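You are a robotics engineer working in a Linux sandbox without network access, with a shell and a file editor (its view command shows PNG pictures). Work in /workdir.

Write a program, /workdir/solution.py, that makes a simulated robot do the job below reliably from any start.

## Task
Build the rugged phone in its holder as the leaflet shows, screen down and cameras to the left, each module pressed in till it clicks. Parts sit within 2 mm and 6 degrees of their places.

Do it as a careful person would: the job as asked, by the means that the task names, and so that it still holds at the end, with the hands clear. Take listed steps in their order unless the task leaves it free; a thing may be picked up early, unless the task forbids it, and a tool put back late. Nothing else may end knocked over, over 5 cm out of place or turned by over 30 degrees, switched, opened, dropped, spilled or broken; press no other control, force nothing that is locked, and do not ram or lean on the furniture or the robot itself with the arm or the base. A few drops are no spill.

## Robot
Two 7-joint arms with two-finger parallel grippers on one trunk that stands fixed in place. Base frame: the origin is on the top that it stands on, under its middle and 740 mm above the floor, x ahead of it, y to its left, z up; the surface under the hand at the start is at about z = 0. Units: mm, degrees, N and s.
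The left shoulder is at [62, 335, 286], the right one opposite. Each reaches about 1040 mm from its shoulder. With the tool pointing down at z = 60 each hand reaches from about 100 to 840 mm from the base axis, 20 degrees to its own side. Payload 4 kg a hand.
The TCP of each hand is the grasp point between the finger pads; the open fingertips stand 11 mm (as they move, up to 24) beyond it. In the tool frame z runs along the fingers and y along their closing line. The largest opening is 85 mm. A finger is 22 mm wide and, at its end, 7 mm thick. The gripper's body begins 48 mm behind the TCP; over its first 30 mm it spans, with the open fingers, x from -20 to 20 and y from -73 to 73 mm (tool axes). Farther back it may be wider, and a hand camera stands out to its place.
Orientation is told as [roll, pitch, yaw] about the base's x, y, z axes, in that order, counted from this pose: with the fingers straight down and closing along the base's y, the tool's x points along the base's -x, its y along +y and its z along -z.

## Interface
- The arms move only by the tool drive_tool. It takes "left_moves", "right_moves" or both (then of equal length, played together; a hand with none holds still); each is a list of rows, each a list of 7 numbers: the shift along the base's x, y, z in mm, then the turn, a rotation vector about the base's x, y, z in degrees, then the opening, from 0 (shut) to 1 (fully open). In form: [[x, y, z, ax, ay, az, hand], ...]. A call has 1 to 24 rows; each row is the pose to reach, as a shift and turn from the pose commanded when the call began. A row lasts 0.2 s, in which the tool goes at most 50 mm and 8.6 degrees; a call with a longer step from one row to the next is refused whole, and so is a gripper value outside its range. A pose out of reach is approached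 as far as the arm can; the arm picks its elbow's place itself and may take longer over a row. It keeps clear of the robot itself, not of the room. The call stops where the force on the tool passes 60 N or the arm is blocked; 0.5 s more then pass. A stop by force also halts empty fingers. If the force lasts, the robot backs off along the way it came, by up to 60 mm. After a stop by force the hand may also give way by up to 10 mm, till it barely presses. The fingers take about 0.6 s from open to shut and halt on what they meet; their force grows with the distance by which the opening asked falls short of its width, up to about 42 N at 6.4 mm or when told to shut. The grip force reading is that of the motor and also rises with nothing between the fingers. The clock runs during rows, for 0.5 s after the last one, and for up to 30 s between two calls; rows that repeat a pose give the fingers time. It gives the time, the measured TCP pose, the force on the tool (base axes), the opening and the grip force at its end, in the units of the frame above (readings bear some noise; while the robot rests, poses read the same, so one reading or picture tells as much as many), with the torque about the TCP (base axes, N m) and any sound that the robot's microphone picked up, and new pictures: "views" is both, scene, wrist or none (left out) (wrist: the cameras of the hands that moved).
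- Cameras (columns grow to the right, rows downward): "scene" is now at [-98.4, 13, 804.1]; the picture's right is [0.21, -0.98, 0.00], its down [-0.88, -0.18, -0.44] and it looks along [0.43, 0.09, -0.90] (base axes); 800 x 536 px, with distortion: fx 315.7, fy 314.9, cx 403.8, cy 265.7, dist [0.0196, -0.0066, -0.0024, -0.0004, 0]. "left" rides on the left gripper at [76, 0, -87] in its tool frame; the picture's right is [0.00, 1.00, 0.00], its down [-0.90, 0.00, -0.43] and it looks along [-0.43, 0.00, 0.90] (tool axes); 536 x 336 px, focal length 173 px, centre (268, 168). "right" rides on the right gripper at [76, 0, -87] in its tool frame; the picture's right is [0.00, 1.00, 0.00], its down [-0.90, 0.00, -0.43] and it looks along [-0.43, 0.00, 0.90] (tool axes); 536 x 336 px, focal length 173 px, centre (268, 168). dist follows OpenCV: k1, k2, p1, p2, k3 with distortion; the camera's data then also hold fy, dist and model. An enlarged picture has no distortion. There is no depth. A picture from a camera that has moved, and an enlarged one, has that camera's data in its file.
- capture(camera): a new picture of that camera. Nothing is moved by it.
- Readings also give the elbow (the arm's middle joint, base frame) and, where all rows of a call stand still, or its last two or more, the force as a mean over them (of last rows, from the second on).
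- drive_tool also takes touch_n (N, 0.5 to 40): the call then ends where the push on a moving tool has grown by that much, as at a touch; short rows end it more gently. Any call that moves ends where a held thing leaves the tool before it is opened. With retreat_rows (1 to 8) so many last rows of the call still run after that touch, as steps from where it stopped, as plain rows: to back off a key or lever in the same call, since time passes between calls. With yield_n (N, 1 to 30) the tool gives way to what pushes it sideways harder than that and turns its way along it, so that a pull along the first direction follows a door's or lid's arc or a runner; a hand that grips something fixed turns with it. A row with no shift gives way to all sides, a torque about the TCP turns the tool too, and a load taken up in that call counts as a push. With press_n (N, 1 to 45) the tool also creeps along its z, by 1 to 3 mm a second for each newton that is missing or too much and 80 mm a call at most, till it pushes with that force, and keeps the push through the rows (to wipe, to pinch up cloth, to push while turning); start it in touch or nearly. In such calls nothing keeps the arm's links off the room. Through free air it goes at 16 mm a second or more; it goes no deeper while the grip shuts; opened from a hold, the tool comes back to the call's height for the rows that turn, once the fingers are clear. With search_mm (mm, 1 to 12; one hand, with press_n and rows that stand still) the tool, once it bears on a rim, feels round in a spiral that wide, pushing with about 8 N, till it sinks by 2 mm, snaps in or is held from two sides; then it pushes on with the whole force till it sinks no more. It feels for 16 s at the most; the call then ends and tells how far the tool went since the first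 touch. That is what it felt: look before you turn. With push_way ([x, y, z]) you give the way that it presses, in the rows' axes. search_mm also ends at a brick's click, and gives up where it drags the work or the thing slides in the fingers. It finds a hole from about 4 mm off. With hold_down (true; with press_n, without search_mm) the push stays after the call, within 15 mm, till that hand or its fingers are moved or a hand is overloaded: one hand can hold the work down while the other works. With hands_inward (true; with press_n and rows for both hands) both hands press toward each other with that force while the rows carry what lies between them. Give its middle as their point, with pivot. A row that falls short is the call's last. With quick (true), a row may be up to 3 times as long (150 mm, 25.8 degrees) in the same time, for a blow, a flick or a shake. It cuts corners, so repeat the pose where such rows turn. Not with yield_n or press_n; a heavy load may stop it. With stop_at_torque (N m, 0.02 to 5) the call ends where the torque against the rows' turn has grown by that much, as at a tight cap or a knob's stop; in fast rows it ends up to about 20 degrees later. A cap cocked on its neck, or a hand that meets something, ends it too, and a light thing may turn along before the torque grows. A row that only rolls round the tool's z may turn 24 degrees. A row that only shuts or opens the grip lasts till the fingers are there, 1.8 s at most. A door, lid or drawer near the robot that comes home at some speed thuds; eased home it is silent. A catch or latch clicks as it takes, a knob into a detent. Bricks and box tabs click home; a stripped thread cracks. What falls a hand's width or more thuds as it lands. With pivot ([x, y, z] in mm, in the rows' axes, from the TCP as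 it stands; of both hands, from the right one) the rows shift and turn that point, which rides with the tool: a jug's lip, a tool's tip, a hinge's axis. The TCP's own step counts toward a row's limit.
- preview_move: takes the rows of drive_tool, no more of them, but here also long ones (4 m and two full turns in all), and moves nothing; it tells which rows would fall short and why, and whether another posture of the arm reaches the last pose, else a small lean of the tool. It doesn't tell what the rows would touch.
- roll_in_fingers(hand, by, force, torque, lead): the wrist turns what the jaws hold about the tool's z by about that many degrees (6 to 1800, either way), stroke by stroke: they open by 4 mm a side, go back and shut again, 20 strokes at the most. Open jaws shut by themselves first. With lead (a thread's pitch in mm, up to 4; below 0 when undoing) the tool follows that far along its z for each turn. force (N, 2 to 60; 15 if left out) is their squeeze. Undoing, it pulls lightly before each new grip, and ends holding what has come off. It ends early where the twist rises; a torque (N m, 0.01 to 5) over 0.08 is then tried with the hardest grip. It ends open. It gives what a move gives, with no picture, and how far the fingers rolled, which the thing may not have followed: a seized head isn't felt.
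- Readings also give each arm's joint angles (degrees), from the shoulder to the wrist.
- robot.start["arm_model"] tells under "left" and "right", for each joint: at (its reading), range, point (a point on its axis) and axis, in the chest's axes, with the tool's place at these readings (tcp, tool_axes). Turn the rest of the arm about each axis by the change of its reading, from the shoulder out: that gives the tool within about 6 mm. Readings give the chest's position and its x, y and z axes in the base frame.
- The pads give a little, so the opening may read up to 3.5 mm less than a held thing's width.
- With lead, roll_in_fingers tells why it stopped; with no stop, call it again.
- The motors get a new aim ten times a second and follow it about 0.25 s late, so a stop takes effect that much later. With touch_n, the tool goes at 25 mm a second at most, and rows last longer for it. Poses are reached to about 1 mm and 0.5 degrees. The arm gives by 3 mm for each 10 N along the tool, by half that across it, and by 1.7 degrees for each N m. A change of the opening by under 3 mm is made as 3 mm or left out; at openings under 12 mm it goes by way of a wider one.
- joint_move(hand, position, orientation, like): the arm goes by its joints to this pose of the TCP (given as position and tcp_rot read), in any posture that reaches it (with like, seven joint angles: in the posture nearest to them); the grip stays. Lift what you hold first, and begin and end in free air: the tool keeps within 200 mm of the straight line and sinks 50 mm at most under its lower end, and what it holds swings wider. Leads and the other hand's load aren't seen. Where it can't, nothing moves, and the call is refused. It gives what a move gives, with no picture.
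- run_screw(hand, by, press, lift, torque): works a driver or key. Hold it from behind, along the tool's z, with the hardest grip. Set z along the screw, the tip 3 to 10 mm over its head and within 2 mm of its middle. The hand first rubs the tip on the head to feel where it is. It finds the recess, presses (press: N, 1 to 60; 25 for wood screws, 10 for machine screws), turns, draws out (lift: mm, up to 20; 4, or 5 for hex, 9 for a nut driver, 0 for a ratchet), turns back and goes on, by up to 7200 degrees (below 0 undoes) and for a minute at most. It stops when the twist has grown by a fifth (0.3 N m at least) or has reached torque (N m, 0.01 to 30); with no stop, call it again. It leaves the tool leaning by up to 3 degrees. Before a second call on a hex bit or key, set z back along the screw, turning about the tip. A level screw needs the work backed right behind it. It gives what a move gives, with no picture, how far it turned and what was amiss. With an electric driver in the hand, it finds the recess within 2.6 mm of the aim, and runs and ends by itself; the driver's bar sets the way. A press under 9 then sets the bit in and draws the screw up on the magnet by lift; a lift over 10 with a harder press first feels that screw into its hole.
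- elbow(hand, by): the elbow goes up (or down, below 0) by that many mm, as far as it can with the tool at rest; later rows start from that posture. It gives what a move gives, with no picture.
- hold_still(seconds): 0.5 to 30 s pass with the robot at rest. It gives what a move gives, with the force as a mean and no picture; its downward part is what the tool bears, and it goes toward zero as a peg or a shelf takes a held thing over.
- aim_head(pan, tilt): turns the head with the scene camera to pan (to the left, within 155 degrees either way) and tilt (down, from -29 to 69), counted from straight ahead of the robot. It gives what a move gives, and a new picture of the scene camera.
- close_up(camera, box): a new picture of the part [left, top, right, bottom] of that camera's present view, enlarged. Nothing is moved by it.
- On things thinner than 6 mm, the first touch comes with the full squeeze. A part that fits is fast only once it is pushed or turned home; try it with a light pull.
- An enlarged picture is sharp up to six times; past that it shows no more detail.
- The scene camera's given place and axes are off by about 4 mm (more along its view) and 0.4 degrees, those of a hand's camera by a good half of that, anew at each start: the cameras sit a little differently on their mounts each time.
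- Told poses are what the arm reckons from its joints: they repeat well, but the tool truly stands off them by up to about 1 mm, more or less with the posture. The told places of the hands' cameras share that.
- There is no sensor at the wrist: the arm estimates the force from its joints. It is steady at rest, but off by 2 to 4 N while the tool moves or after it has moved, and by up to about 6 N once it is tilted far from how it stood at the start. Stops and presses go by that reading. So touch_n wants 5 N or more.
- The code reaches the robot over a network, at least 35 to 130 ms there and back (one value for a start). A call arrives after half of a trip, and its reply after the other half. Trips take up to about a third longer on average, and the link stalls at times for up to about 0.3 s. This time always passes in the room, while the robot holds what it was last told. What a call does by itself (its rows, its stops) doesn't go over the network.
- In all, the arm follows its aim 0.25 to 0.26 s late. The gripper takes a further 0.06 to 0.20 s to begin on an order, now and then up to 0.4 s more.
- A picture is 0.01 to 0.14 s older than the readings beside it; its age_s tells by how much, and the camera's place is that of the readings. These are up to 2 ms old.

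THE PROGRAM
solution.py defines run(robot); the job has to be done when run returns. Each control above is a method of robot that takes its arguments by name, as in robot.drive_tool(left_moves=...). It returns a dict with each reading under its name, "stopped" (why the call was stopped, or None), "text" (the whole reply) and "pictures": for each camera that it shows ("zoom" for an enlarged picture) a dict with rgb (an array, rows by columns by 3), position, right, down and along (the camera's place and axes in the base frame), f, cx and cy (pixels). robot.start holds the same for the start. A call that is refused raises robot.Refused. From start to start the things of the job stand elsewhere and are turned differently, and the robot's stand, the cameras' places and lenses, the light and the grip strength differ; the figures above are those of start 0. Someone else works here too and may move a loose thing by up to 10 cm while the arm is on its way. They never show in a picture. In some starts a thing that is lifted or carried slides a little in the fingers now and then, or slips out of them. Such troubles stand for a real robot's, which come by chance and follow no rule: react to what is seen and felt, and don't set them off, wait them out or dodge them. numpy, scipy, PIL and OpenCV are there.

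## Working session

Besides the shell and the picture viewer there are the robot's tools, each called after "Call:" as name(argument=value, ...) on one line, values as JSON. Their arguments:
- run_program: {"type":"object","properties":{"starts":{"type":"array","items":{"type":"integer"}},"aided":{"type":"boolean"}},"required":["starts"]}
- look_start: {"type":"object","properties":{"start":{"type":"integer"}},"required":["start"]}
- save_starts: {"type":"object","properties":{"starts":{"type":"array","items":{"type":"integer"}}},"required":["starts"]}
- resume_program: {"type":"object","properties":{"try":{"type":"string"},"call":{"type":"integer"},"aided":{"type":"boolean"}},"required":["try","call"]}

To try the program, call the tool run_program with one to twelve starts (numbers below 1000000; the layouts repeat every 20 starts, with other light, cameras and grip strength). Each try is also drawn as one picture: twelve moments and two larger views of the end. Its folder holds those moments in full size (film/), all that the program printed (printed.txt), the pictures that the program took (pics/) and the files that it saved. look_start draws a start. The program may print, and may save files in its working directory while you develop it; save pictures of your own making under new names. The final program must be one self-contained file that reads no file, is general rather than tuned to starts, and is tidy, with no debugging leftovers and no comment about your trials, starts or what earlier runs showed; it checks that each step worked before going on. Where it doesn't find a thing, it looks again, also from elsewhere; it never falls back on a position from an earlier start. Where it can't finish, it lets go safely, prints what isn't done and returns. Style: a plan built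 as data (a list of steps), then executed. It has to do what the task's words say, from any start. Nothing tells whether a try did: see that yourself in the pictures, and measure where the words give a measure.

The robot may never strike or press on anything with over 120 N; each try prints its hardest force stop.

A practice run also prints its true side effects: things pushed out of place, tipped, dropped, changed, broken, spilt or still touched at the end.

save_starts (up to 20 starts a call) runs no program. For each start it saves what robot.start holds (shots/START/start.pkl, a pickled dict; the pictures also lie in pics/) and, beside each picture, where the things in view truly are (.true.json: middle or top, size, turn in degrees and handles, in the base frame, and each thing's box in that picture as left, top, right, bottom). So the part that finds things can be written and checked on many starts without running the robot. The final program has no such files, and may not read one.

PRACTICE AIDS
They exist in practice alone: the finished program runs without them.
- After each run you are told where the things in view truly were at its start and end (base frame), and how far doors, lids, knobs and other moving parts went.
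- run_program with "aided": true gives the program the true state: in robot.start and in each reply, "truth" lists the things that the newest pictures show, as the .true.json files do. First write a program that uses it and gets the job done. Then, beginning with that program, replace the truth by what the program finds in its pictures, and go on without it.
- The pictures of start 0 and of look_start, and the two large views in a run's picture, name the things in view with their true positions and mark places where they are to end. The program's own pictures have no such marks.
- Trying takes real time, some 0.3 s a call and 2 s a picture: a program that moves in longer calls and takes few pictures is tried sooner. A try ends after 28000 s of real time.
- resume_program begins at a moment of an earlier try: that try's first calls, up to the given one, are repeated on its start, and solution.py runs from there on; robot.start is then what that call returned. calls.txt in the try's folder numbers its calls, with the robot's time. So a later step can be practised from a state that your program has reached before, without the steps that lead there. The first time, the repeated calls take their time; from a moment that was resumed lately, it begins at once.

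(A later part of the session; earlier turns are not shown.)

View /workdir/pics/a.png

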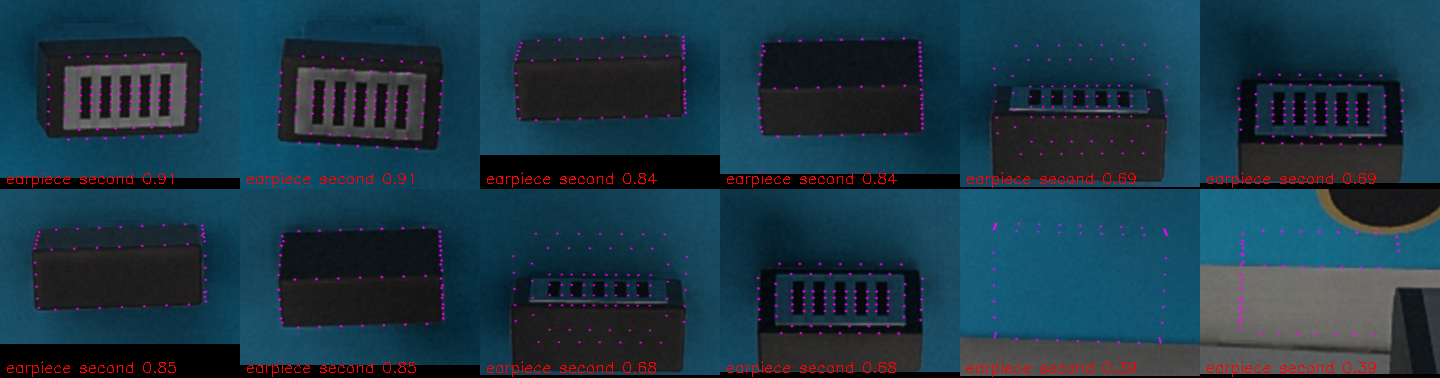

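```bash
cd /workdir; wc -l src/*.py; cat mk.sh; cat src/0_head.py src/2_vision.py
```

```text
    94 src/0_head.py
   188 src/2_vision.py
   158 src/3_parts.py
   363 src/4_find.py
   248 src/5_arm.py
   108 src/6_plan.py
   733 src/7_job.py
   100 src/9_debug.py
  1992 total
#!/bin/bash
# mk.sh [RUN PART]
cd /workdir; cat src/[0-9]_*.py > solution.py
if [ -n "$1" ]; then d=$(ls -d /workdir/runs/$1*|head -1); echo "RESUME=('$d/state_$2.pkl','$2')" >> solution.py; grep "^== $2 " $d/log.txt; fi
cd /tmp; python -c "import sys; sys.path.insert(0,'/workdir'); import solution"
"""Builds the rugged phone in its holder, part by part, in the order of the leaflet.

Every part is found in pictures, gripped near the fingertips, set on its seat, looked at and then
pressed with the shut fingertips till it clicks. Lengths are in mm, angles in degrees. A part's own
frame has u along the phone (cameras at -u), v across it and z up from the part's foot.
"""
from contextlib import contextmanager, suppress
from copy import copy
from dataclasses import dataclass, replace
from functools import cached_property, lru_cache
from itertools import product

import cv2
import numpy as np
from scipy.optimize import least_squares
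from scipy.sparse import coo_matrix
from scipy.sparse.csgraph import dijkstra
from scipy.spatial.transform import Rotation


class Trouble(Exception):
    """Something that did not work out; the step may be tried again."""


# ---------------------------------------------------------------- geometry

SIGNS = (-1, 1)


def turn(vector):
    """The rotation matrix of a rotation vector."""
    return Rotation.from_rotvec(vector, degrees=True).as_matrix()


def turn_vector(matrix):
    return Rotation.from_matrix(matrix).as_rotvec(degrees=True)


def unit(vector):
    return vector / np.linalg.norm(vector)


def angle_between(a, b):
    return np.degrees(np.arctan2(np.linalg.norm(np.cross(a, b)), np.dot(a, b)))


def wrap(angle, period=360.0):
    return (angle + period / 2) % period - period / 2


class Pose:
    """A rigid frame: its origin p, and its axes as the columns of R."""

    def __init__(self, p=(0, 0, 0), R=np.eye(3)):
        self.p, self.R = np.array(p, float), np.array(R, float)

    @staticmethod
    def level(x, y, z, yaw=0.0):
        return Pose((x, y, z), turn((0, 0, yaw)))

    def __matmul__(self, other):
        return Pose(self.apply(other.p), self.R @ other.R)

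    def apply(self, points):
        return np.asarray(points, float) @ self.R.T + self.p

    def inverse(self):
        return Pose(-self.p @ self.R, self.R.T)

    def shifted(self, by):
        return Pose(self.p + by, self.R)

    def nudged(self, by):
        """This frame after a shift and a turn (six numbers) in its own axes."""
        return self @ Pose(by[:3], turn(by[3:6]))

    def turned_about(self, point, vector):
        """This frame after a turn about a point, both in the axes that it is given in."""
        return Pose(point, turn(vector)) @ self.shifted(np.negative(point))

    @property
    def yaw(self):
        return np.degrees(np.arctan2(self.R[1, 0], self.R[0, 0]))

    @property
    def tilt(self):
        return np.degrees(np.arccos(np.clip(self.R[2, 2], -1, 1)))


def mean_pose(poses):
    return Pose(np.mean([pose.p for pose in poses], axis=0),
                Rotation.from_matrix([pose.R for pose in poses]).mean().as_matrix())


# ---------------------------------------------------------------- pictures

class View:
    """An enlarged picture with the pose of its camera (axes: right, down, along)."""

    def __init__(self, picture, camera, tool=None, blinds=()):
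        self.rgb = np.asarray(picture["rgb"], np.uint8)
        self.f = picture["f"]
        self.centre = np.array([picture["cx"], picture["cy"]])
        self.size = np.array(self.rgb.shape[1::-1])
        self.camera, self.tool = camera, tool
        self.blinds, self.blurs = list(blinds), {}

    def shifted(self, by):
        other = copy(self)
        other.camera = self.camera.shifted(by)
        return other

    def blurred(self, width):
        if width not in self.blurs:
            self.blurs[width] = cv2.GaussianBlur(self.rgb.astype(np.float32), (0, 0), max(width, 0.1))
        return self.blurs[width]

    def project(self, points):
        local = (points - self.camera.p) @ self.camera.R
        return self.centre + self.f * local[..., :2] / np.maximum(local[..., 2:], 1.0)

    def contains(self, pixels, margin=0):
        return np.all((pixels > margin) & (pixels < self.size - margin), axis=-1)

    def sample(self, pixels):
        at = (pixels - 0.5).astype(np.float32)
        return cv2.remap(self.blurred(0.9), at[..., 0], at[..., 1], cv2.INTER_LINEAR,
                         borderMode=cv2.BORDER_REPLICATE)

    def pixels_per_mm(self, point):
        return self.f / ((point - self.camera.p) @ self.camera.R[:, 2])

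    def shows(self, points, solids=()):
        """Which points lie in the picture with no finger and none of the solids before them."""
        free = self.contains(self.project(points), 4)
        for pose, half in [*self.blinds, *solids]:
            local = pose.inverse()
            start = local.apply(self.camera.p)
            ray = local.apply(points) - start
            ray[np.abs(ray) < 1e-9] = 1e-9
            a, b = (-half - start) / ray, (half - start) / ray
            enter, leave = np.minimum(a, b).max(1), np.maximum(a, b).min(1)
            free &= ~((enter < leave) & (enter < 0.998) & (leave > 0))
        return free

    def trace(self, points, tangents):
        """Where edge points come to lie in the picture, and the directions along and across them."""
        pixels = self.project(points)
        along = self.project(points + 0.1 * tangents) - pixels
        along /= np.maximum(np.linalg.norm(along, axis=1, keepdims=True), 1e-9)
        return pixels, along, along[:, ::-1] * [1, -1]

    def find_edges(self, points, tangents, reach):
        """The nearest strong edge across each point: its pixel, its normal and whether there is one."""
        pixels, along, across = self.trace(points, tangents)
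        steps = np.arange(-np.ceil(reach) - 1.5, np.ceil(reach) + 1.6, 0.5)
        line = pixels[:, None] + across[:, None] * steps[:, None]
        profile = np.mean([self.sample(line + along[:, None] * k) for k in (-2, 0, 2)], axis=0)
        slope = np.linalg.norm(profile[:, 2:] - profile[:, :-2], axis=2)
        before, middle, after, steps = slope[:, :-2], slope[:, 1:-1], slope[:, 2:], steps[2:-2]
        peaks = middle * (middle >= before) * (middle >= after) * np.exp(-(steps / reach) ** 2)
        best = (np.arange(len(points)), peaks.argmax(1))
        a, b, c = before[best], middle[best], after[best]
        offset = steps[best[1]] + 0.25 * np.clip((a - c) / np.minimum(a - 2 * b + c, -1e-6), -1, 1)
        return pixels + across * offset[:, None], across, (peaks[best] > 0) & (b > EDGE_SLOPE)

    def edge_votes(self, points, tangents, shifts):
        """For each shift of the edge points, how many of them lie on edges of the picture."""
        across = self.trace(points, tangents)[2]
        pixels = self.project(points + shifts[:, None])
        slope = np.linalg.norm(self.sample(pixels + across) - self.sample(pixels - across), axis=2)
        return np.tanh(slope / (6 * EDGE_SLOPE)).sum(1)

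    def edge_agreement(self, points, tangents):
        """How much more the picture changes across the edge points than along them, however faint it is."""
        pixels, along, across = self.trace(points, tangents)
        steps = np.array([across, 3 * along])
        over, by = np.linalg.norm(self.sample(pixels + steps) - self.sample(pixels - steps), axis=2)
        return np.mean((over - by) / (over + by + 3 * EDGE_SLOPE))


EDGE_SLOPE = 3.5


def align(views, edges_at, spread, reaches):
    """Fits a model's edges to pictures.

    edges_at(x) gives points and tangents for each view; x starts at zero and is expected to stay
    within about `spread`. Returns x and the share of the points that lie on an edge.
    """
    x = np.zeros(len(spread))
    for reach in reaches:
        found = [view.find_edges(*edges, reach) for view, edges in zip(views, edges_at(x))]

        def gaps(x):
            return np.concatenate([((view.project(points) - pixels) * normals).sum(1)[good]
                                   for view, (points, _), (pixels, normals, good)
                                   in zip(views, edges_at(x), found)])

        soft = max(0.5, reach / 4)

        def costs(x):
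            gap = gaps(x)
            return np.r_[np.sign(gap) * np.sqrt(np.log1p((gap / soft) ** 2)) * EDGE_WEIGHT, x / spread]

        x = least_squares(costs, x, x_scale=spread, max_nfev=15).x
    return x, np.sum(np.abs(gaps(x)) < 1.0) / sum(len(good) for *_, good in found)


EDGE_WEIGHT = 0.7


def grid(steps, dimensions):
    """All points with these steps along each of the first axes, and zero along the others."""
    axes = np.meshgrid(*[steps] * dimensions, *[[0.0]] * (3 - dimensions))
    return np.column_stack([axis.ravel() for axis in axes])


def line_edge(start, end, count):
    start, end = np.array(start, float), np.array(end, float)
    points = start + (end - start) * ((np.arange(count) + 0.5) / count)[:, None]
    return points, np.tile(unit(end - start), (count, 1))


def join(edges):
    return np.vstack([points for points, _ in edges]), np.vstack([tangents for _, tangents in edges])


def carried(pose, edges):
    return pose.apply(edges[0]), edges[1] @ pose.R.T


# ---------------------------------------------------------------- fingers

PAD_HALF_WIDTH, PAD_LENGTH, PAD_THICKNESS, PAD_FACING, PAD_CORNER = 10.95, 37.4, 6.57, 1.58, 4.9


def tip_reach(opening):
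    """How far the fingertips stand beyond the TCP."""
    return np.sqrt(57.5 ** 2 - (opening / 2 - 5.5) ** 2) - 33.2


def pad_edges(opening):
    """The edges of the finger pads that the hand camera sees, in the tool frame."""
    x, tip, root = PAD_HALF_WIDTH, tip_reach(opening), tip_reach(opening) - PAD_LENGTH
    corner_x, corner_z = x - 0.17 * PAD_CORNER, tip - 0.45 * PAD_CORNER
    edges = []
    for side in (-1, 1):
        face, seam, back = (side * (opening / 2 + depth) for depth in (0, PAD_FACING, PAD_THICKNESS))
        edges += [line_edge((x, back, tip - 6), (x, back, tip - 10), 4),
                  line_edge((x, seam, tip - 6), (x, seam, root + 2), 12),
                  line_edge((-x, face, tip - 6), (-x, face, root + 5), 12),
                  line_edge((-5, face, tip), (5, face, tip), 6),
                  line_edge((x, seam + 0.6 * side, root), (x, back - 2 * side, root), 5),
                  line_edge((corner_x, face + 0.7 * side, corner_z), (corner_x, back - 0.7 * side, corner_z), 6)]
    return join(edges)


def finger_soles(closed, opened):
    """Points on the undersides of the pads and of the links behind them, as they go between two openings."""
    x, y = np.array(list(product(np.linspace(-11.4, 11.4, 22), np.linspace(0, 7.2, 8)))).T
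    return np.vstack([np.c_[x, side * (opening / 2 + out), np.full(len(x), tip_reach(opening) - back)]
                      for opening in np.linspace(closed, opened, 3) for side in SIGNS
                      for out, back in ((y, 0), (PAD_THICKNESS + 2 * y, 14))])


def calibrate_mount(views, openings):
    """The hand camera's pose in the tool frame, from pictures of the fingers at several openings."""
    told = views[0].camera
    shifts = grid(np.arange(-6, 6.1, 0.5), 3)
    votes = sum(view.edge_votes(*pad_edges(opening), shifts) for view, opening in zip(views, openings))
    rough = told.shifted(-shifts[votes.argmax()])

    def edges_at(x):
        seen = told @ rough.nudged(x).inverse()
        return [carried(seen, pad_edges(opening + slack)) for opening, slack in zip(openings, x[6:])]

    spread = np.r_[3, 3, 3, 0.4, 0.4, 0.4, np.full(len(views), 0.4)]
    x, support = align(views, edges_at, spread, (5, 3, 2, 2))
    return rough.nudged(x), support
```

```bash
cd /workdir; cat src/3_parts.py
```

```text
# ---------------------------------------------------------------- what the parts look like

SILVER, GREY, DARK, BLACK = (170, 172, 182), (135, 135, 145), (58, 58, 64), (30, 30, 32)
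WHITE, CREAM, GOLD, COPPER = (225, 225, 220), (210, 205, 180), (190, 155, 80), (195, 125, 70)
ORANGE, RED, LENS = (210, 120, 55), (165, 45, 42), (32, 36, 80)
OLIVE, GREEN, BLUE = (85, 108, 62), (55, 90, 72), (45, 65, 115)
BROWN, RUST, MAT = (90, 65, 25), (145, 70, 40), (25, 125, 175)
MAT_HEIGHT, STAND_HEIGHT, BED_HEIGHT = 5.0, 13.0, 20.0


@dataclass(frozen=True)
class Face:
    """A level rectangle or disc on a part. With a depth it is the top of a solid."""
    u: float
    v: float
    z: float
    length: float
    width: float
    colour: tuple = None
    depth: float = 0.0
    corner: float = 0.5
    sharp: bool = True

    @property
    def is_disc(self):
        return self.width == 0

    @property
    def half(self):
        return np.array([self.length, self.width or self.length]) / 2

    @cached_property
    def corners(self):
        if self.is_disc:
            angle = np.linspace(0, 2 * np.pi, 48, endpoint=False)
            shape = np.c_[np.cos(angle), np.sin(angle)]
        else:
            shape = np.array([(-1, -1), (1, -1), (1, 1), (-1, 1)])
        return np.insert(shape * self.half + (self.u, self.v), 2, self.z, axis=1)

    def edges(self):
        middle = np.array([self.u, self.v, self.z])
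        if self.is_disc:
            angle = np.linspace(0, 2 * np.pi, int(8 + 2 * self.length), endpoint=False)
            cos, sin = np.cos(angle), np.sin(angle)
            return middle + self.length / 2 * np.c_[cos, sin, 0 * cos], np.c_[-sin, cos, 0 * cos]
        edges = []
        for along, across in (np.eye(3)[:2], np.eye(3)[1::-1]):
            run, offset = self.half @ along[:2] - self.corner, self.half @ across[:2] * across
            if run > 0.1:
                edges += [line_edge(middle + side * offset - run * along, middle + side * offset + run * along,
                                    int(2.5 * np.sqrt(run)) + 1) for side in (-1, 1)]
        return join(edges)

    def wireframe(self):
        """All edges of the solid under the face."""
        uprights = [] if self.is_disc else [line_edge(corner, corner - (0, 0, self.depth), 5) for corner in self.corners]
        return join([self.edges(), replace(self, z=self.z - self.depth).edges(), *uprights])

    def boxes(self):
        """Poses and half sizes of boxes that fill the solid under the face."""
        half = np.r_[self.half * (0.7 if self.is_disc else 1.0), self.depth / 2] - 0.15
        return [(Pose.level(self.u, self.v, self.z - self.depth / 2, yaw), half)
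                for yaw in ((0, 30, 60) if self.is_disc else (0,))]


def disc(u, v, z, diameter, colour=None, **more):
    return Face(u, v, z, diameter, 0, colour, **more)


def stripes(count, pitch, z, length, width, colour):
    return [Face(0, (k - (count - 1) / 2) * pitch, z, length, width, colour) for k in range(count)]


def lens(v, z, ring, glass, pupil):
    return [disc(0, v, z, ring, SILVER), disc(0, v, z, glass, BLACK), disc(0, v, z, pupil, LENS)]


def camera_faces(size, height, colour):
    top = height + 1.25
    return [Face(0, 0, height - 0.1, size - 0.13, size - 0.13, colour, height),
            disc(0, 0, top, 0.82 * size, BLACK, sharp=False), *lens(0, top, 0.685 * size, 0.49 * size, 0.211 * size)]


def rim(u, v, z, length, width, colour=None):
    """The low wall round a seat. The seat's own face comes after it and hollows it out."""
    return Face(u, v, z + 1.4, length + 3.2, width and width + 3.2, colour, sharp=False)


def pad(u, v, length, width, colour=GOLD, rim_colour=BLACK):
    """A seat on a circuit board: a flat pad inside a rim."""
    return [rim(u, v, 2, length, width, rim_colour), Face(u, v, 2.05, length + 0.12, width + 0.12, colour)]


def pocket(u, v, length, width):
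    """A seat on the frame's floor."""
    return [rim(u, v, 4, length, width, BLACK), Face(u, v, 4.25, length + 0.3, width and width + 0.35, GREY)]


FACES = {
    "holder": [Face(0, 0, 8, 194, 100, SILVER, corner=8, sharp=False), Face(0, 0, 20, 135.7, 47.7, DARK, 12, 2),
               *[Face(80 * end, 0, 25, 7, 27, ORANGE, sharp=False) for end in SIGNS],
               *[Face(52 * end, 36 * side, 25, 12, 7, ORANGE, sharp=False) for end in SIGNS for side in SIGNS]],
    "frame": [Face(0, 0, 3.8, 151.8, 63.8, GREY, 3.8, 11), *pocket(-67.5, 17.5, 8, 11), *pocket(-67.5, 0, 8, 14),
              *pocket(-67.5, -18, 9, 0), *pocket(-35.5, 0, 48, 52), *pocket(18, 0, 52, 48),
              *pocket(58.5, 13, 21, 22), *pocket(58.5, -13, 21, 22),
              Face(-35.5, 0, 4.05, 30, 34, ORANGE), Face(18, 0, 4.05, 44, 40, DARK),
              Face(-73, 0, 6.4, 2, 8, sharp=False), Face(73, 0, 6.4, 2, 20, sharp=False),
              *[Face(u, 29 * side, 6.4, 16, 2, sharp=False) for u in (-47, 49) for side in SIGNS]],
    "antenna": [Face(0, 0, 4.85, 7.9, 10.9, CREAM, 4.85, 1), *stripes(3, 3, 5.15, 6, 1.3, GOLD)],
    "earpiece": [Face(0, 0, 4.9, 7.95, 13.95, DARK, 4.9, 1), Face(0, 0, 5.05, 6, 11, SILVER),
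                 *stripes(5, 1.8, 5.15, 4, 1, BLACK)],
    "motor": [disc(0, 0, 4.1, 9, SILVER, depth=4.45), disc(0, 0, 4.25, 6.9, DARK)],
    "board": [Face(0, 0, 1.85, 47.7, 51.8, GREEN, 1.85, 1), *pad(-15.5, 16, 9, 9), *pad(-15.5, 0, 11, 11),
              *pad(-15.5, -17, 13, 13), *pad(4, 17, 14.4, 12.2, BLACK, SILVER), *pad(4, -17, 14, 12, GOLD, SILVER),
              *pad(19, 12, 6, 10), *pad(19, -14, 6, 10), Face(4, 1, 6, 13.9, 13, SILVER, 4, 1)],
    "speaker": [Face(0, 0, 5.3, 20.6, 21.7, DARK, 5.3, 3), Face(0, 0, 6.1, 15, 17, SILVER, corner=2),
                *stripes(7, 1.857, 6.15, 10, 1, BLACK)],
    "charge": [Face(0, 0, 1.85, 20.7, 21.8, BLUE, 1.85, 1),
               *[Face(5.27 * end, 7, 2, 7.1, 5, DARK, sharp=False) for end in SIGNS],
               *[Face(5.27 * end, 9.78, 2, 8.4, 0.6, WHITE) for end in SIGNS],
               *[Face(u * end, 7.9, 2, 0.65, 3.6, WHITE) for u in (1.4, 9.15) for end in SIGNS],
               *pad(-5.5, -1, 6, 10), Face(5.5, -1, 5.5, 9, 11, SILVER, 3.5, sharp=False)],
    "card": [Face(0, 0, 3.85, 13.9, 11.9, WHITE, 3.85, 1), Face(0, 0, 4.1, 9, 7, GOLD),
             *stripes(3, 2.33, 4.15, 9, 1.3, BROWN)],
    "shield": [Face(0, 0, 3.85, 13.9, 11.9, COPPER, 3.85, 1),
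               *[disc(4 * end, 3 * side, 4.1, 1.15, BLACK) for end in SIGNS for side in SIGNS]],
    "small": camera_faces(9, 5, DARK),
    "medium": camera_faces(11, 5.5, GOLD),
    "large": camera_faces(13, 6, SILVER),
    "cell": [Face(0, 0, 5.7, 51.6, 47.7, DARK, 5.7, 2), Face(-22, -13.95, 6.05, 7.5, 10.6, GOLD),
             rim(6, -10, 6, 26, 22), Face(6, -10, 6.3, 26.4, 22.5), Face(-9, 18.7, 6, 28, 4.4, GREY, sharp=False),
             Face(0, 11.5, 6, 44, 4, (100, 100, 102), sharp=False)],
    "ribbon": [Face(0, 0, 5.65, 63.5, 9.1, ORANGE, 1), Face(0, 0, 7.7, 13.9, 9.1, ORANGE, 2),
               *[Face(34.75 * end, 0, 7, 6, 10, DARK, 7, sharp=False) for end in SIGNS],
               *[Face(34.7 * end, 0, 7.15, 5, 9, SILVER) for end in SIGNS]],
    "link": [Face(3, 0, 5.4, 12.1, 8.1, RED, 1), Face(-6, 0, 7, 6, 10, RED, 7, sharp=False),
             Face(-6, 0, 7.15, 5, 9, SILVER)],
    "coil": [Face(0, 0, 2.4, 25.9, 21.95, DARK, 2.4, 1), disc(0, 0, 3, 18.35, ORANGE), disc(0, 0, 3, 7.85, DARK)],
    "cover": [Face(0, 0, 11.6, 151.4, 63.4, OLIVE, 11.6, 11), rim(-51, 0, 12, 18, 50), Face(-51, 0, 12.2, 18.4, 50.6),
              disc(-51, 16, 12.1, 7.55, DARK), disc(-51, 0, 12.1, 9.25, DARK), disc(-51, -17, 12.1, 10.9, DARK),
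              rim(-24, 0, 12, 12, 0), disc(-24, 0, 12.1, 12.7), rim(28, 0, 12, 50, 18), Face(28, 0, 12.2, 50.4, 18.5)],
    "grip": [Face(0, 0, 3.85, 49.8, 17.9, ORANGE, 3.85, 4), *stripes(4, 2.5, 4.1, 36, 1.33, RUST)],
    "reader": [disc(0, 0, 4, 12, GOLD, depth=4), disc(0, 0, 4.1, 10, BLACK)],
    "window": [Face(0, 0, 3.8, 17.9, 49.8, DARK, 3.8, 4),
               *[face for v in (-16.45, 0, 16.45) for face in lens(v, 4.2, 10.8, 7.75, 3.3)]],
}

# The turn after which a part looks the same again; a round one has none of its own.
SYMMETRY = {"holder": 180, "antenna": 180, "earpiece": 180, "speaker": 180, "card": 180, "shield": 180,
            "ribbon": 180, "coil": 180, "grip": 180, "window": 180, "small": 90, "medium": 90, "large": 90,
            "motor": 1, "reader": 1}


def moved(faces, by):
    return [replace(face, u=face.u + by[0], v=face.v + by[1], z=face.z + by[2]) for face in faces]
```

```bash
cd /workdir; cat src/4_find.py
```

```text
# ---------------------------------------------------------------- finding a part

class Model:
    """The faces of a part as edges to fit, solids that hide, and a drawing to search for.

    A plain model is given the edges and solids of a tumbled part, and is known by its outline alone.
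    """

    def __init__(self, faces, symmetry=360, edges=None, solids=None):
        self.faces, self.symmetry, self.plain = faces, symmetry, edges is not None
        outlines = join([face.edges() for face in faces if face.sharp])
        self.edges = edges or outlines
        self.wireframe = join([outlines, *[face.wireframe() for face in faces if face.depth]])
        self.solids = solids or [box for face in faces if face.depth for box in face.boxes()]
        corners = np.vstack([face.corners[:, :2] for face in faces])
        self.half = np.abs(corners).max(0)
        self.top = max(face.z for face in faces)
        self.level = float(np.median(outlines[0][:, 2]))
        self.radius = float(np.linalg.norm(corners, axis=1).max())
        self.size = 2 * np.sqrt(self.half.prod())
        self.grain = max(0.45, self.size / 50)

    def corners(self, pose, margin=0.0):
        box = [(u, v, z) for u in SIGNS for v in SIGNS for z in (0, 1)] * np.r_[self.half + margin, self.top]
        return pose.apply(box)

    def footprint(self, share=1.0):
        """Points all over the plane of its foot, or over the middle of it."""
        return grid(np.linspace(-share, share, 41), 2) * np.r_[self.half, 0]

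    def gap(self, pose, other):
        """How far apart its corners lie in two poses, sideways."""
        return float(np.linalg.norm((self.corners(pose) - self.corners(other))[:, :2], axis=1).mean())

    def solids_at(self, pose):
        return [(pose @ middle, half) for middle, half in self.solids]

    @lru_cache(maxsize=512)
    def pattern(self, yaw, step):
        """The part seen from above on a mat: its colours and its edges, each with the weights of its pixels."""
        fine, reach = 4, int(self.radius / step) + 5
        size = (2 * reach + 1) * fine
        image = np.full((size, size, 4), (*MAT, 0), np.uint8)
        for face in self.faces:
            if face.colour:
                corners = face.corners @ turn((0, 0, yaw))[:2].T * fine / step + (size - 1) / 2
                cv2.fillConvexPoly(image, np.round(corners * 16).astype(np.int32), (*face.colour, 255), shift=4)
        image = cv2.resize(image, (size // fine,) * 2, interpolation=cv2.INTER_AREA).astype(np.float32)
        drawing, cover = np.ascontiguousarray(image[..., :3]), image[..., 3] / 255
        inner, outer = cv2.erode(cover, np.ones((3, 3))) + 0.2 * cover, cv2.dilate(cover, np.ones((5, 5)))
        colours = cv2.GaussianBlur(drawing, (0, 0), 0.6)
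        return colours - (colours.mean(2) * inner).sum() / inner.sum(), inner, edge_field(drawing), outer

    def tumbled(self, R):
        """The plain model of the part after a turn that lays it another way up, and the part's frame in it."""
        solids, on_back = [face for face in self.faces if face.depth], R[2, 2] < -0.5
        corners = np.vstack([face.corners - (0, 0, depth) for face in solids for depth in (0, face.depth)]) @ R.T
        middle = (corners.min(0) + corners.max(0)) / 2
        own = Pose((*-middle[:2], -(self.corners(Pose(R=R)))[:, 2].min()), R)
        faces, edges = [], []
        for face in solids:
            length, width, depth = np.abs(R) @ np.r_[2 * face.half, face.depth]
            u, v, z = own.apply((face.u, face.v, face.z - face.depth / 2))
            faces.append(Face(u, v, z + depth / 2, length, face.width if on_back else width, face.colour, depth,
                              face.corner if on_back else 0.5))
            edges.append(carried(own, face.wireframe()) if face.is_disc else faces[-1].wireframe())
        symmetry = self.symmetry if on_back else 180 if len(solids) == 1 else 360
        return Model(sorted(faces, key=lambda face: face.z), symmetry, join(edges), self.solids_at(own)), own


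def top_view(views, plane, reach, step):
    """The pictures laid on the xy plane of a pose, x along the columns and y along the rows, and each pixel's place."""
    x, y = (np.arange(-int(r / step), int(r / step) + 1) * step for r in np.broadcast_to(reach, 2))
    places = np.stack(np.broadcast_arrays(x[None], y[:, None], 0.0), axis=-1)
    points, image, border = plane.apply(places), np.zeros(places.shape, np.float32), np.ones(places.shape[:2])
    for view in views:
        if view.contains(view.project(points[::4, ::4])).any():
            pixels = view.project(points)
            inside = np.minimum(pixels, view.size - pixels).min(2)
            source = view.blurred(round(0.4 * step * view.pixels_per_mm(plane.p), 1))
            at = (pixels - 0.5).astype(np.float32)
            image[inside > border] = cv2.remap(source, at[..., 0], at[..., 1], cv2.INTER_LINEAR)[inside > border]
            border = np.maximum(border, inside)
    return image, places


def edge_field(image):
    """The direction of the edges at each pixel, whichever of their sides is the brighter."""
    smooth = cv2.GaussianBlur(image, (0, 0), 0.7)
    dx, dy = (cv2.Sobel(smooth, cv2.CV_32F, *order) / 8 for order in ((1, 0), (0, 1)))
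    energy = (dx * dx + dy * dy).sum(2, keepdims=True)
    return np.dstack([(dx * dx - dy * dy).sum(2), (2 * dx * dy).sum(2)]) / (energy + 150)


def likeness(model, image, yaws, step):
    """For each pixel, how like the part its colours and edges are (1 at best), and at which yaw."""
    def correlate(a, b):
        return cv2.filter2D(a, -1, b, borderType=cv2.BORDER_CONSTANT)

    field = edge_field(image)
    sums, squares, energy = image.sum(2), (image ** 2).sum(2), (field ** 2).sum(2)
    scores = []
    for yaw in yaws:
        colours, inner, lines, outer = model.pattern(yaw, step)
        count = 3 * inner.sum()
        variance = correlate(squares, inner) - correlate(sums, inner) ** 2 / count
        colour = sum(correlate(image[..., k], colours[..., k] * inner) for k in range(3))
        colour /= np.sqrt((np.maximum(variance, 0) + 30 * count) * ((colours ** 2).sum(2) * inner).sum())
        shape = sum(correlate(field[..., k], lines[..., k] * outer) for k in range(2))
        shape /= np.sqrt((correlate(energy, outer) + 0.02 * outer.sum()) * ((lines ** 2).sum(2) * outer).sum())
        scores.append(shape if model.plain else (colour + shape) / 2)
    return np.max(scores, axis=0), np.asarray(yaws)[np.argmax(scores, axis=0)]


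def share_explained(things, eye, plane, image, step, size):
    """For each pixel of a top view, what share of the edges round it are outlines of known things."""
    lines, local = np.zeros(image.shape[:2], np.float32), plane.inverse()
    eye = local.apply(eye)
    for pose, faces in things:
        for face in faces:
            rays = (local @ pose).apply(face.corners) - eye
            seen = eye - rays * eye[2] / np.minimum(rays[:, 2:], -1)
            cells = np.round(seen[:, :2] / step).astype(np.int32) + np.int32(lines.shape[::-1]) // 2
            cv2.fillConvexPoly(lines, cells, 0)
            cv2.polylines(lines, [cells], True, 1, int(1.5 + 0.006 * abs(eye[2]) / step))
    energy, window = (edge_field(image) ** 2).sum(2), (int(size / step) + 5,) * 2
    return cv2.blur(energy * lines, window) / (cv2.blur(energy, window) + 0.01)


def search(model, views, around, reach, yaws, step, count=1, known=()):
    """The likeliest poses of a part in the plane of a pose and within reach of it, each with its score.

    What merely looks like the part on one of the known things scores less.
    """
    plane = around @ Pose((0, 0, model.level))
    image, places = top_view(views, plane, np.add(reach, model.radius + 4 * step), step)
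    score, yaw = likeness(model, image, yaws, step)
    if known:
        score *= 1 - 0.7 * share_explained(known, views[0].camera.p, plane, image, step, model.size)
    score[np.any(np.abs(places[..., :2]) > np.add(reach, step), axis=2)] = -1
    found = []
    for _ in range(count):
        best = np.unravel_index(score.argmax(), score.shape)
        found.append((float(score[best]), around @ Pose.level(*places[best], yaw[best])))
        score[np.linalg.norm(places - places[best], axis=2) < model.half.min()] = -1
    return found


def best_first(found):
    return sorted(found, key=lambda hit: -hit[0])


def could_rest(model, pose, known):
    """Whether the known things there are about as high as the foot of the part."""
    ground = Relief(known, pose.p, model.radius + 4, 2.0).map
    return ground.min() - 8 < pose.p[2] < ground.max() + 9


def search_aslant(model, views, pose, reach, yaws, known=(), slants=(28,)):
    """Searches round a pose for a part that may lie higher or lower and, if upright, may lean on something."""
    level, middle, found = Pose.level(*pose.p, pose.yaw), (0, 0, model.level), []
    flats = [slid_to_height(level, middle, views[0], height + model.level) for height in (2, 13, 26, 37)]
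    for flat in [flat for flat in flats if known and could_rest(model, flat, known)] or flats:
        for slant, bearing in [(0, 0), *product(() if model.plain else slants, range(0, 360, 45))]:
            if flat.p[2] + 5 > model.half.min() * np.sin(np.radians(slant)):
                start = flat.turned_about(flat.apply(middle), slant * turn((0, 0, bearing + pose.yaw))[:, 0])
                score, hit = search(model, views, start, reach, yaws, 1.3 * model.grain)[0]
                found.append((score - 0.002 * slant, hit))
    return best_first(found)


def candidates(model, views, centre, reach, count, known=(), may_lean=False):
    """Searches an area at any yaw, first roughly and then finely."""
    rough = max(0.8, model.size / 22)
    turn_step = float(np.clip(np.degrees(2.5 * rough / model.radius), 6, 22.5))
    yaws = np.add.outer(np.arange(0, model.symmetry, 90), np.linspace(-0.7, 0.7, 5) * turn_step).ravel()
    found = []
    for _, pose in search(model, views, Pose(centre), reach, np.arange(0, model.symmetry, turn_step), rough, count, known):
        if may_lean:
            pose = search_aslant(model, views, pose, 4 * rough, yaws, known)[0][1]
        found += search(model, views, pose, 2 * rough, yaws, model.grain, 1, known)
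    return found


def blue_mats(views, centre, reach):
    """The pose and the face of each large blue patch."""
    step = 3.0
    image, places = top_view(views, Pose((*centre, MAT_HEIGHT)), reach, step)
    blue = (image[..., 2] > 1.5 * image[..., 0] + 15).astype(np.uint8)
    _, labels, boxes, _ = cv2.connectedComponentsWithStats(cv2.morphologyEx(blue, cv2.MORPH_OPEN, np.ones((3, 3))))
    rectangles = [cv2.minAreaRect(np.float32(places[labels == label][:, :2] + centre))
                  for label, box in enumerate(boxes) if label and box[-1] * step ** 2 > 9000]
    return [(Pose.level(*middle, 0, yaw), Face(0, 0, MAT_HEIGHT, *np.add(size, step))) for middle, size, yaw in rectangles]


def visible_edges(model, pose, view, edges=None):
    points, tangents = edges or model.edges
    seen = view.shows(pose.apply(points), model.solids_at(pose))
    if seen.sum() < 8:
        raise Trouble("it is out of sight")
    return points[seen], tangents[seen]


def best_shift(model, pose, view, shifts):
    """The pose after that one of the shifts which lays most of the model's edges on the picture's."""
    votes = view.edge_votes(*carried(pose, visible_edges(model, pose, view)), shifts)
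    return pose.shifted(shifts[votes.argmax()])


def fit(model, pose, views, spread):
    """The pose at which the model's edges lie best on the pictures, and the share of them that do."""
    edges = [visible_edges(model, pose, view) for view in views]
    x, support = align(views, lambda x: [carried(pose.nudged(x), part) for part in edges],
                       np.array(spread, float), (5, 3, 2))
    return pose.nudged(x), support


def fit_level(model, pose, view, reach, spread=(1, 1, 0.4, 1.5, 1.5, 2.5)):
    """Fits a thing of known height that lies within reach of the pose."""
    return fit(model, best_shift(model, pose, view, grid(np.arange(-reach, reach + 0.1, 0.3), 2)), [view], spread)


def fit_height(model, pose, views, reach, spread):
    """Fits a thing whose pose agrees with the first view, and whose height is within reach of it.

    The two lines of sight may miss each other a little; the second one is then believed.
    """
    first, second = (pose.apply((0, 0, model.level)) - view.camera.p for view in views)
    aside = unit(np.cross(first, second))
    steps = np.array(list(product(np.arange(-reach, reach + 0.1, 0.3), np.arange(-0.75, 0.8, 0.15))))
    found = best_shift(model, pose, views[1], steps @ [first / first[2], aside])
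    views = [views[0].shifted((found.p - pose.p) @ aside * aside), views[1]]
    return fit(model, fit(model, found, views, spread)[0], views, spread)


def best_yaw(model, pose, view):
    """The pose, turned till the sides of the part run along the picture's edges. Round marks cannot tell that."""
    reach = min(45, model.symmetry / 2, 300 / model.radius)
    return max((pose @ Pose.level(0, 0, 0, yaw) for yaw in np.linspace(-reach, reach, 91)),
               key=lambda turned: view.edge_agreement(*carried(turned, visible_edges(model, turned, view, model.wireframe))))


def slid_to_height(pose, point, view, height):
    """The pose, moved along the line of sight to one of its points till that point is at a known height."""
    seen = pose.apply(point)
    ray = seen - view.camera.p
    return pose.shifted(ray * (height - seen[2]) / ray[2])


def levelled(pose, point, view, foot):
    """The level pose with its foot at a known height that shows a point where the given pose shows it."""
    seen = slid_to_height(pose, point, view, foot + point[2]).apply(point)
    return Pose.level(*seen, pose.yaw) @ Pose(np.negative(point))


def merit_of(model, pose, views, support):
    """How well a fitted pose agrees with the pictures, by its edges and by its looks in the better one (1 at best)."""
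    scores = [search(model, [view], pose, 0, (0,), 0.8 * model.grain)[0][0] for view in views]
    return (support + max(scores)) / 2 - 0.001 * pose.tilt


def fit_anyhow(model, pose, views):
    """Fits a thing to two pictures, at whatever height and slant it lies. Returns the merit and the pose."""
    def starts():
        yield pose
        found = search_aslant(model, views[:1], pose, 4 + model.size / 8, (-8, -4, 0, 4, 8), slants=(9, 18, 28, 40))
        yield from (start for _, start in found[:10])

    results = [(0.0, pose)]
    for start in starts():
        with suppress(Trouble):
            found, _ = fit_level(model, start, views[0], 2.1, (1.5, 1.5, 2, 3, 3, 3))
            found, support = fit_height(model, found, views, 20, (1, 1, 1, 3, 3, 2))
            results.append((merit_of(model, found, views, support), found))
            if support > 0.8 and found.tilt < 3:
                break
    return best_first(results)[0]


def fit_in_hand(model, held, view, tips):
    """Fits a held thing that may have slid along the pads and turned between them.

    Its distance from the fingertips is hard to see, and is taken to be as it was.
    """
    results = []
    shifts = np.array(list(product(np.arange(-12, 12.1, 0.3), np.arange(-0.9, 1, 0.3), [0]))) @ view.tool.R.T
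    for pitch in np.array([0, -5, 5, -11, 11, -18, 18]) * min(1, 40 / model.radius):
        start = best_shift(model, view.tool @ held.turned_about(tips, (0, pitch, 0)), view, shifts)
        pose, support = fit(model, start, [view], (1, 1, 0.4, 1.5, 1.5, 2))
        ray = pose.apply((0, 0, model.level)) - view.camera.p
        error = pose.inverse().apply(view.tool.apply(tips))[2] - held.inverse().apply(tips)[2]
        found = view.tool.inverse() @ pose.shifted(ray * error / (ray @ pose.R[:, 2]))
        results.append((support - 0.004 * abs(pitch), found, support))
        if support > 0.97:
            break
    return max(results, key=lambda result: result[0])[1:]


class Relief:
    """A map of the heights round a point. Things are poses with faces; later faces replace earlier ones."""

    def __init__(self, things, centre, reach, step):
        self.corner, self.step = centre[:2] - reach, step
        self.map = np.zeros((int(2 * reach / step),) * 2, np.float32)
        for pose, faces in things:
            for face in faces:
                corners = pose.apply(face.corners)
                cv2.fillConvexPoly(self.map, self.cells(corners), float(corners[:, 2].max()))

    def cells(self, points):
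        return np.round((points[:, :2] - self.corner) / self.step).astype(np.int32)

    @property
    def points(self):
        """The middle of each cell, at its height."""
        rows, columns = np.indices(self.map.shape) * self.step
        return np.dstack([columns + self.corner[0], rows + self.corner[1], self.map])

    def under(self, points):
        columns, rows = np.clip(self.cells(points), 0, len(self.map) - 1).T
        return self.map[rows, columns]

    def clearance(self, points):
        return float(np.min(points[:, 2] - self.under(points)))

    def within(self, radius, operation):
        """For each cell, the greatest height within a radius (dilate), or the range of the heights (gradient)."""
        size = 2 * int(round(radius / self.step)) + 1
        return cv2.morphologyEx(self.map, operation, cv2.getStructuringElement(cv2.MORPH_ELLIPSE, (size, size)))

    def cheapest_way(self, costs, start, end):
        """The points from start to end that cross the cells at the least cost."""
        index = np.arange(costs.size).reshape(costs.shape)
        inner = index[1:-1, 1:-1].ravel()
        moves = [(0, 1), (1, 0), (1, 1), (1, -1)]
        sources = np.tile(inner, len(moves))
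        targets = np.concatenate([inner + rows * len(index) + columns for rows, columns in moves])
        weights = np.repeat(np.linalg.norm(moves, axis=1), len(inner)) * (costs.flat[sources] + costs.flat[targets])
        first, last = index[tuple(self.cells(np.array([start, end])).T[::-1])]
        graph = coo_matrix((weights, (sources, targets)), shape=(costs.size,) * 2)
        following = dijkstra(graph, directed=False, indices=last, return_predecessors=True)[1]
        way = [first]
        while way[-1] != last:
            way.append(following[way[-1]])
        return np.vstack([start, self.points.reshape(-1, 3)[way[1:-1]], end])[:, :2]


def spaced_evenly(line, count):
    """So many points at equal distances along a line of points, up to its end."""
    gone = np.r_[0, np.cumsum(np.linalg.norm(np.diff(line, axis=0), axis=1))]
    return np.column_stack([np.interp(np.linspace(0, gone[-1], count + 1)[1:], gone, axis) for axis in line.T])


MODELS = {name: Model(faces, SYMMETRY.get(name, 360)) for name, faces in FACES.items()}


def stand_faces(name):
    """What a part lies on at the start, in the frame of the part."""
    if name == "frame":
        return [Face(0, 0, MAT_HEIGHT - STAND_HEIGHT, 122, 52), *[Face(45 * end, 0, 0, 7, 52) for end in SIGNS]]
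    return [] if name == "cover" else [Face(0, 0, 0, *np.maximum(2 * MODELS[name].half - 5, 4))]
```

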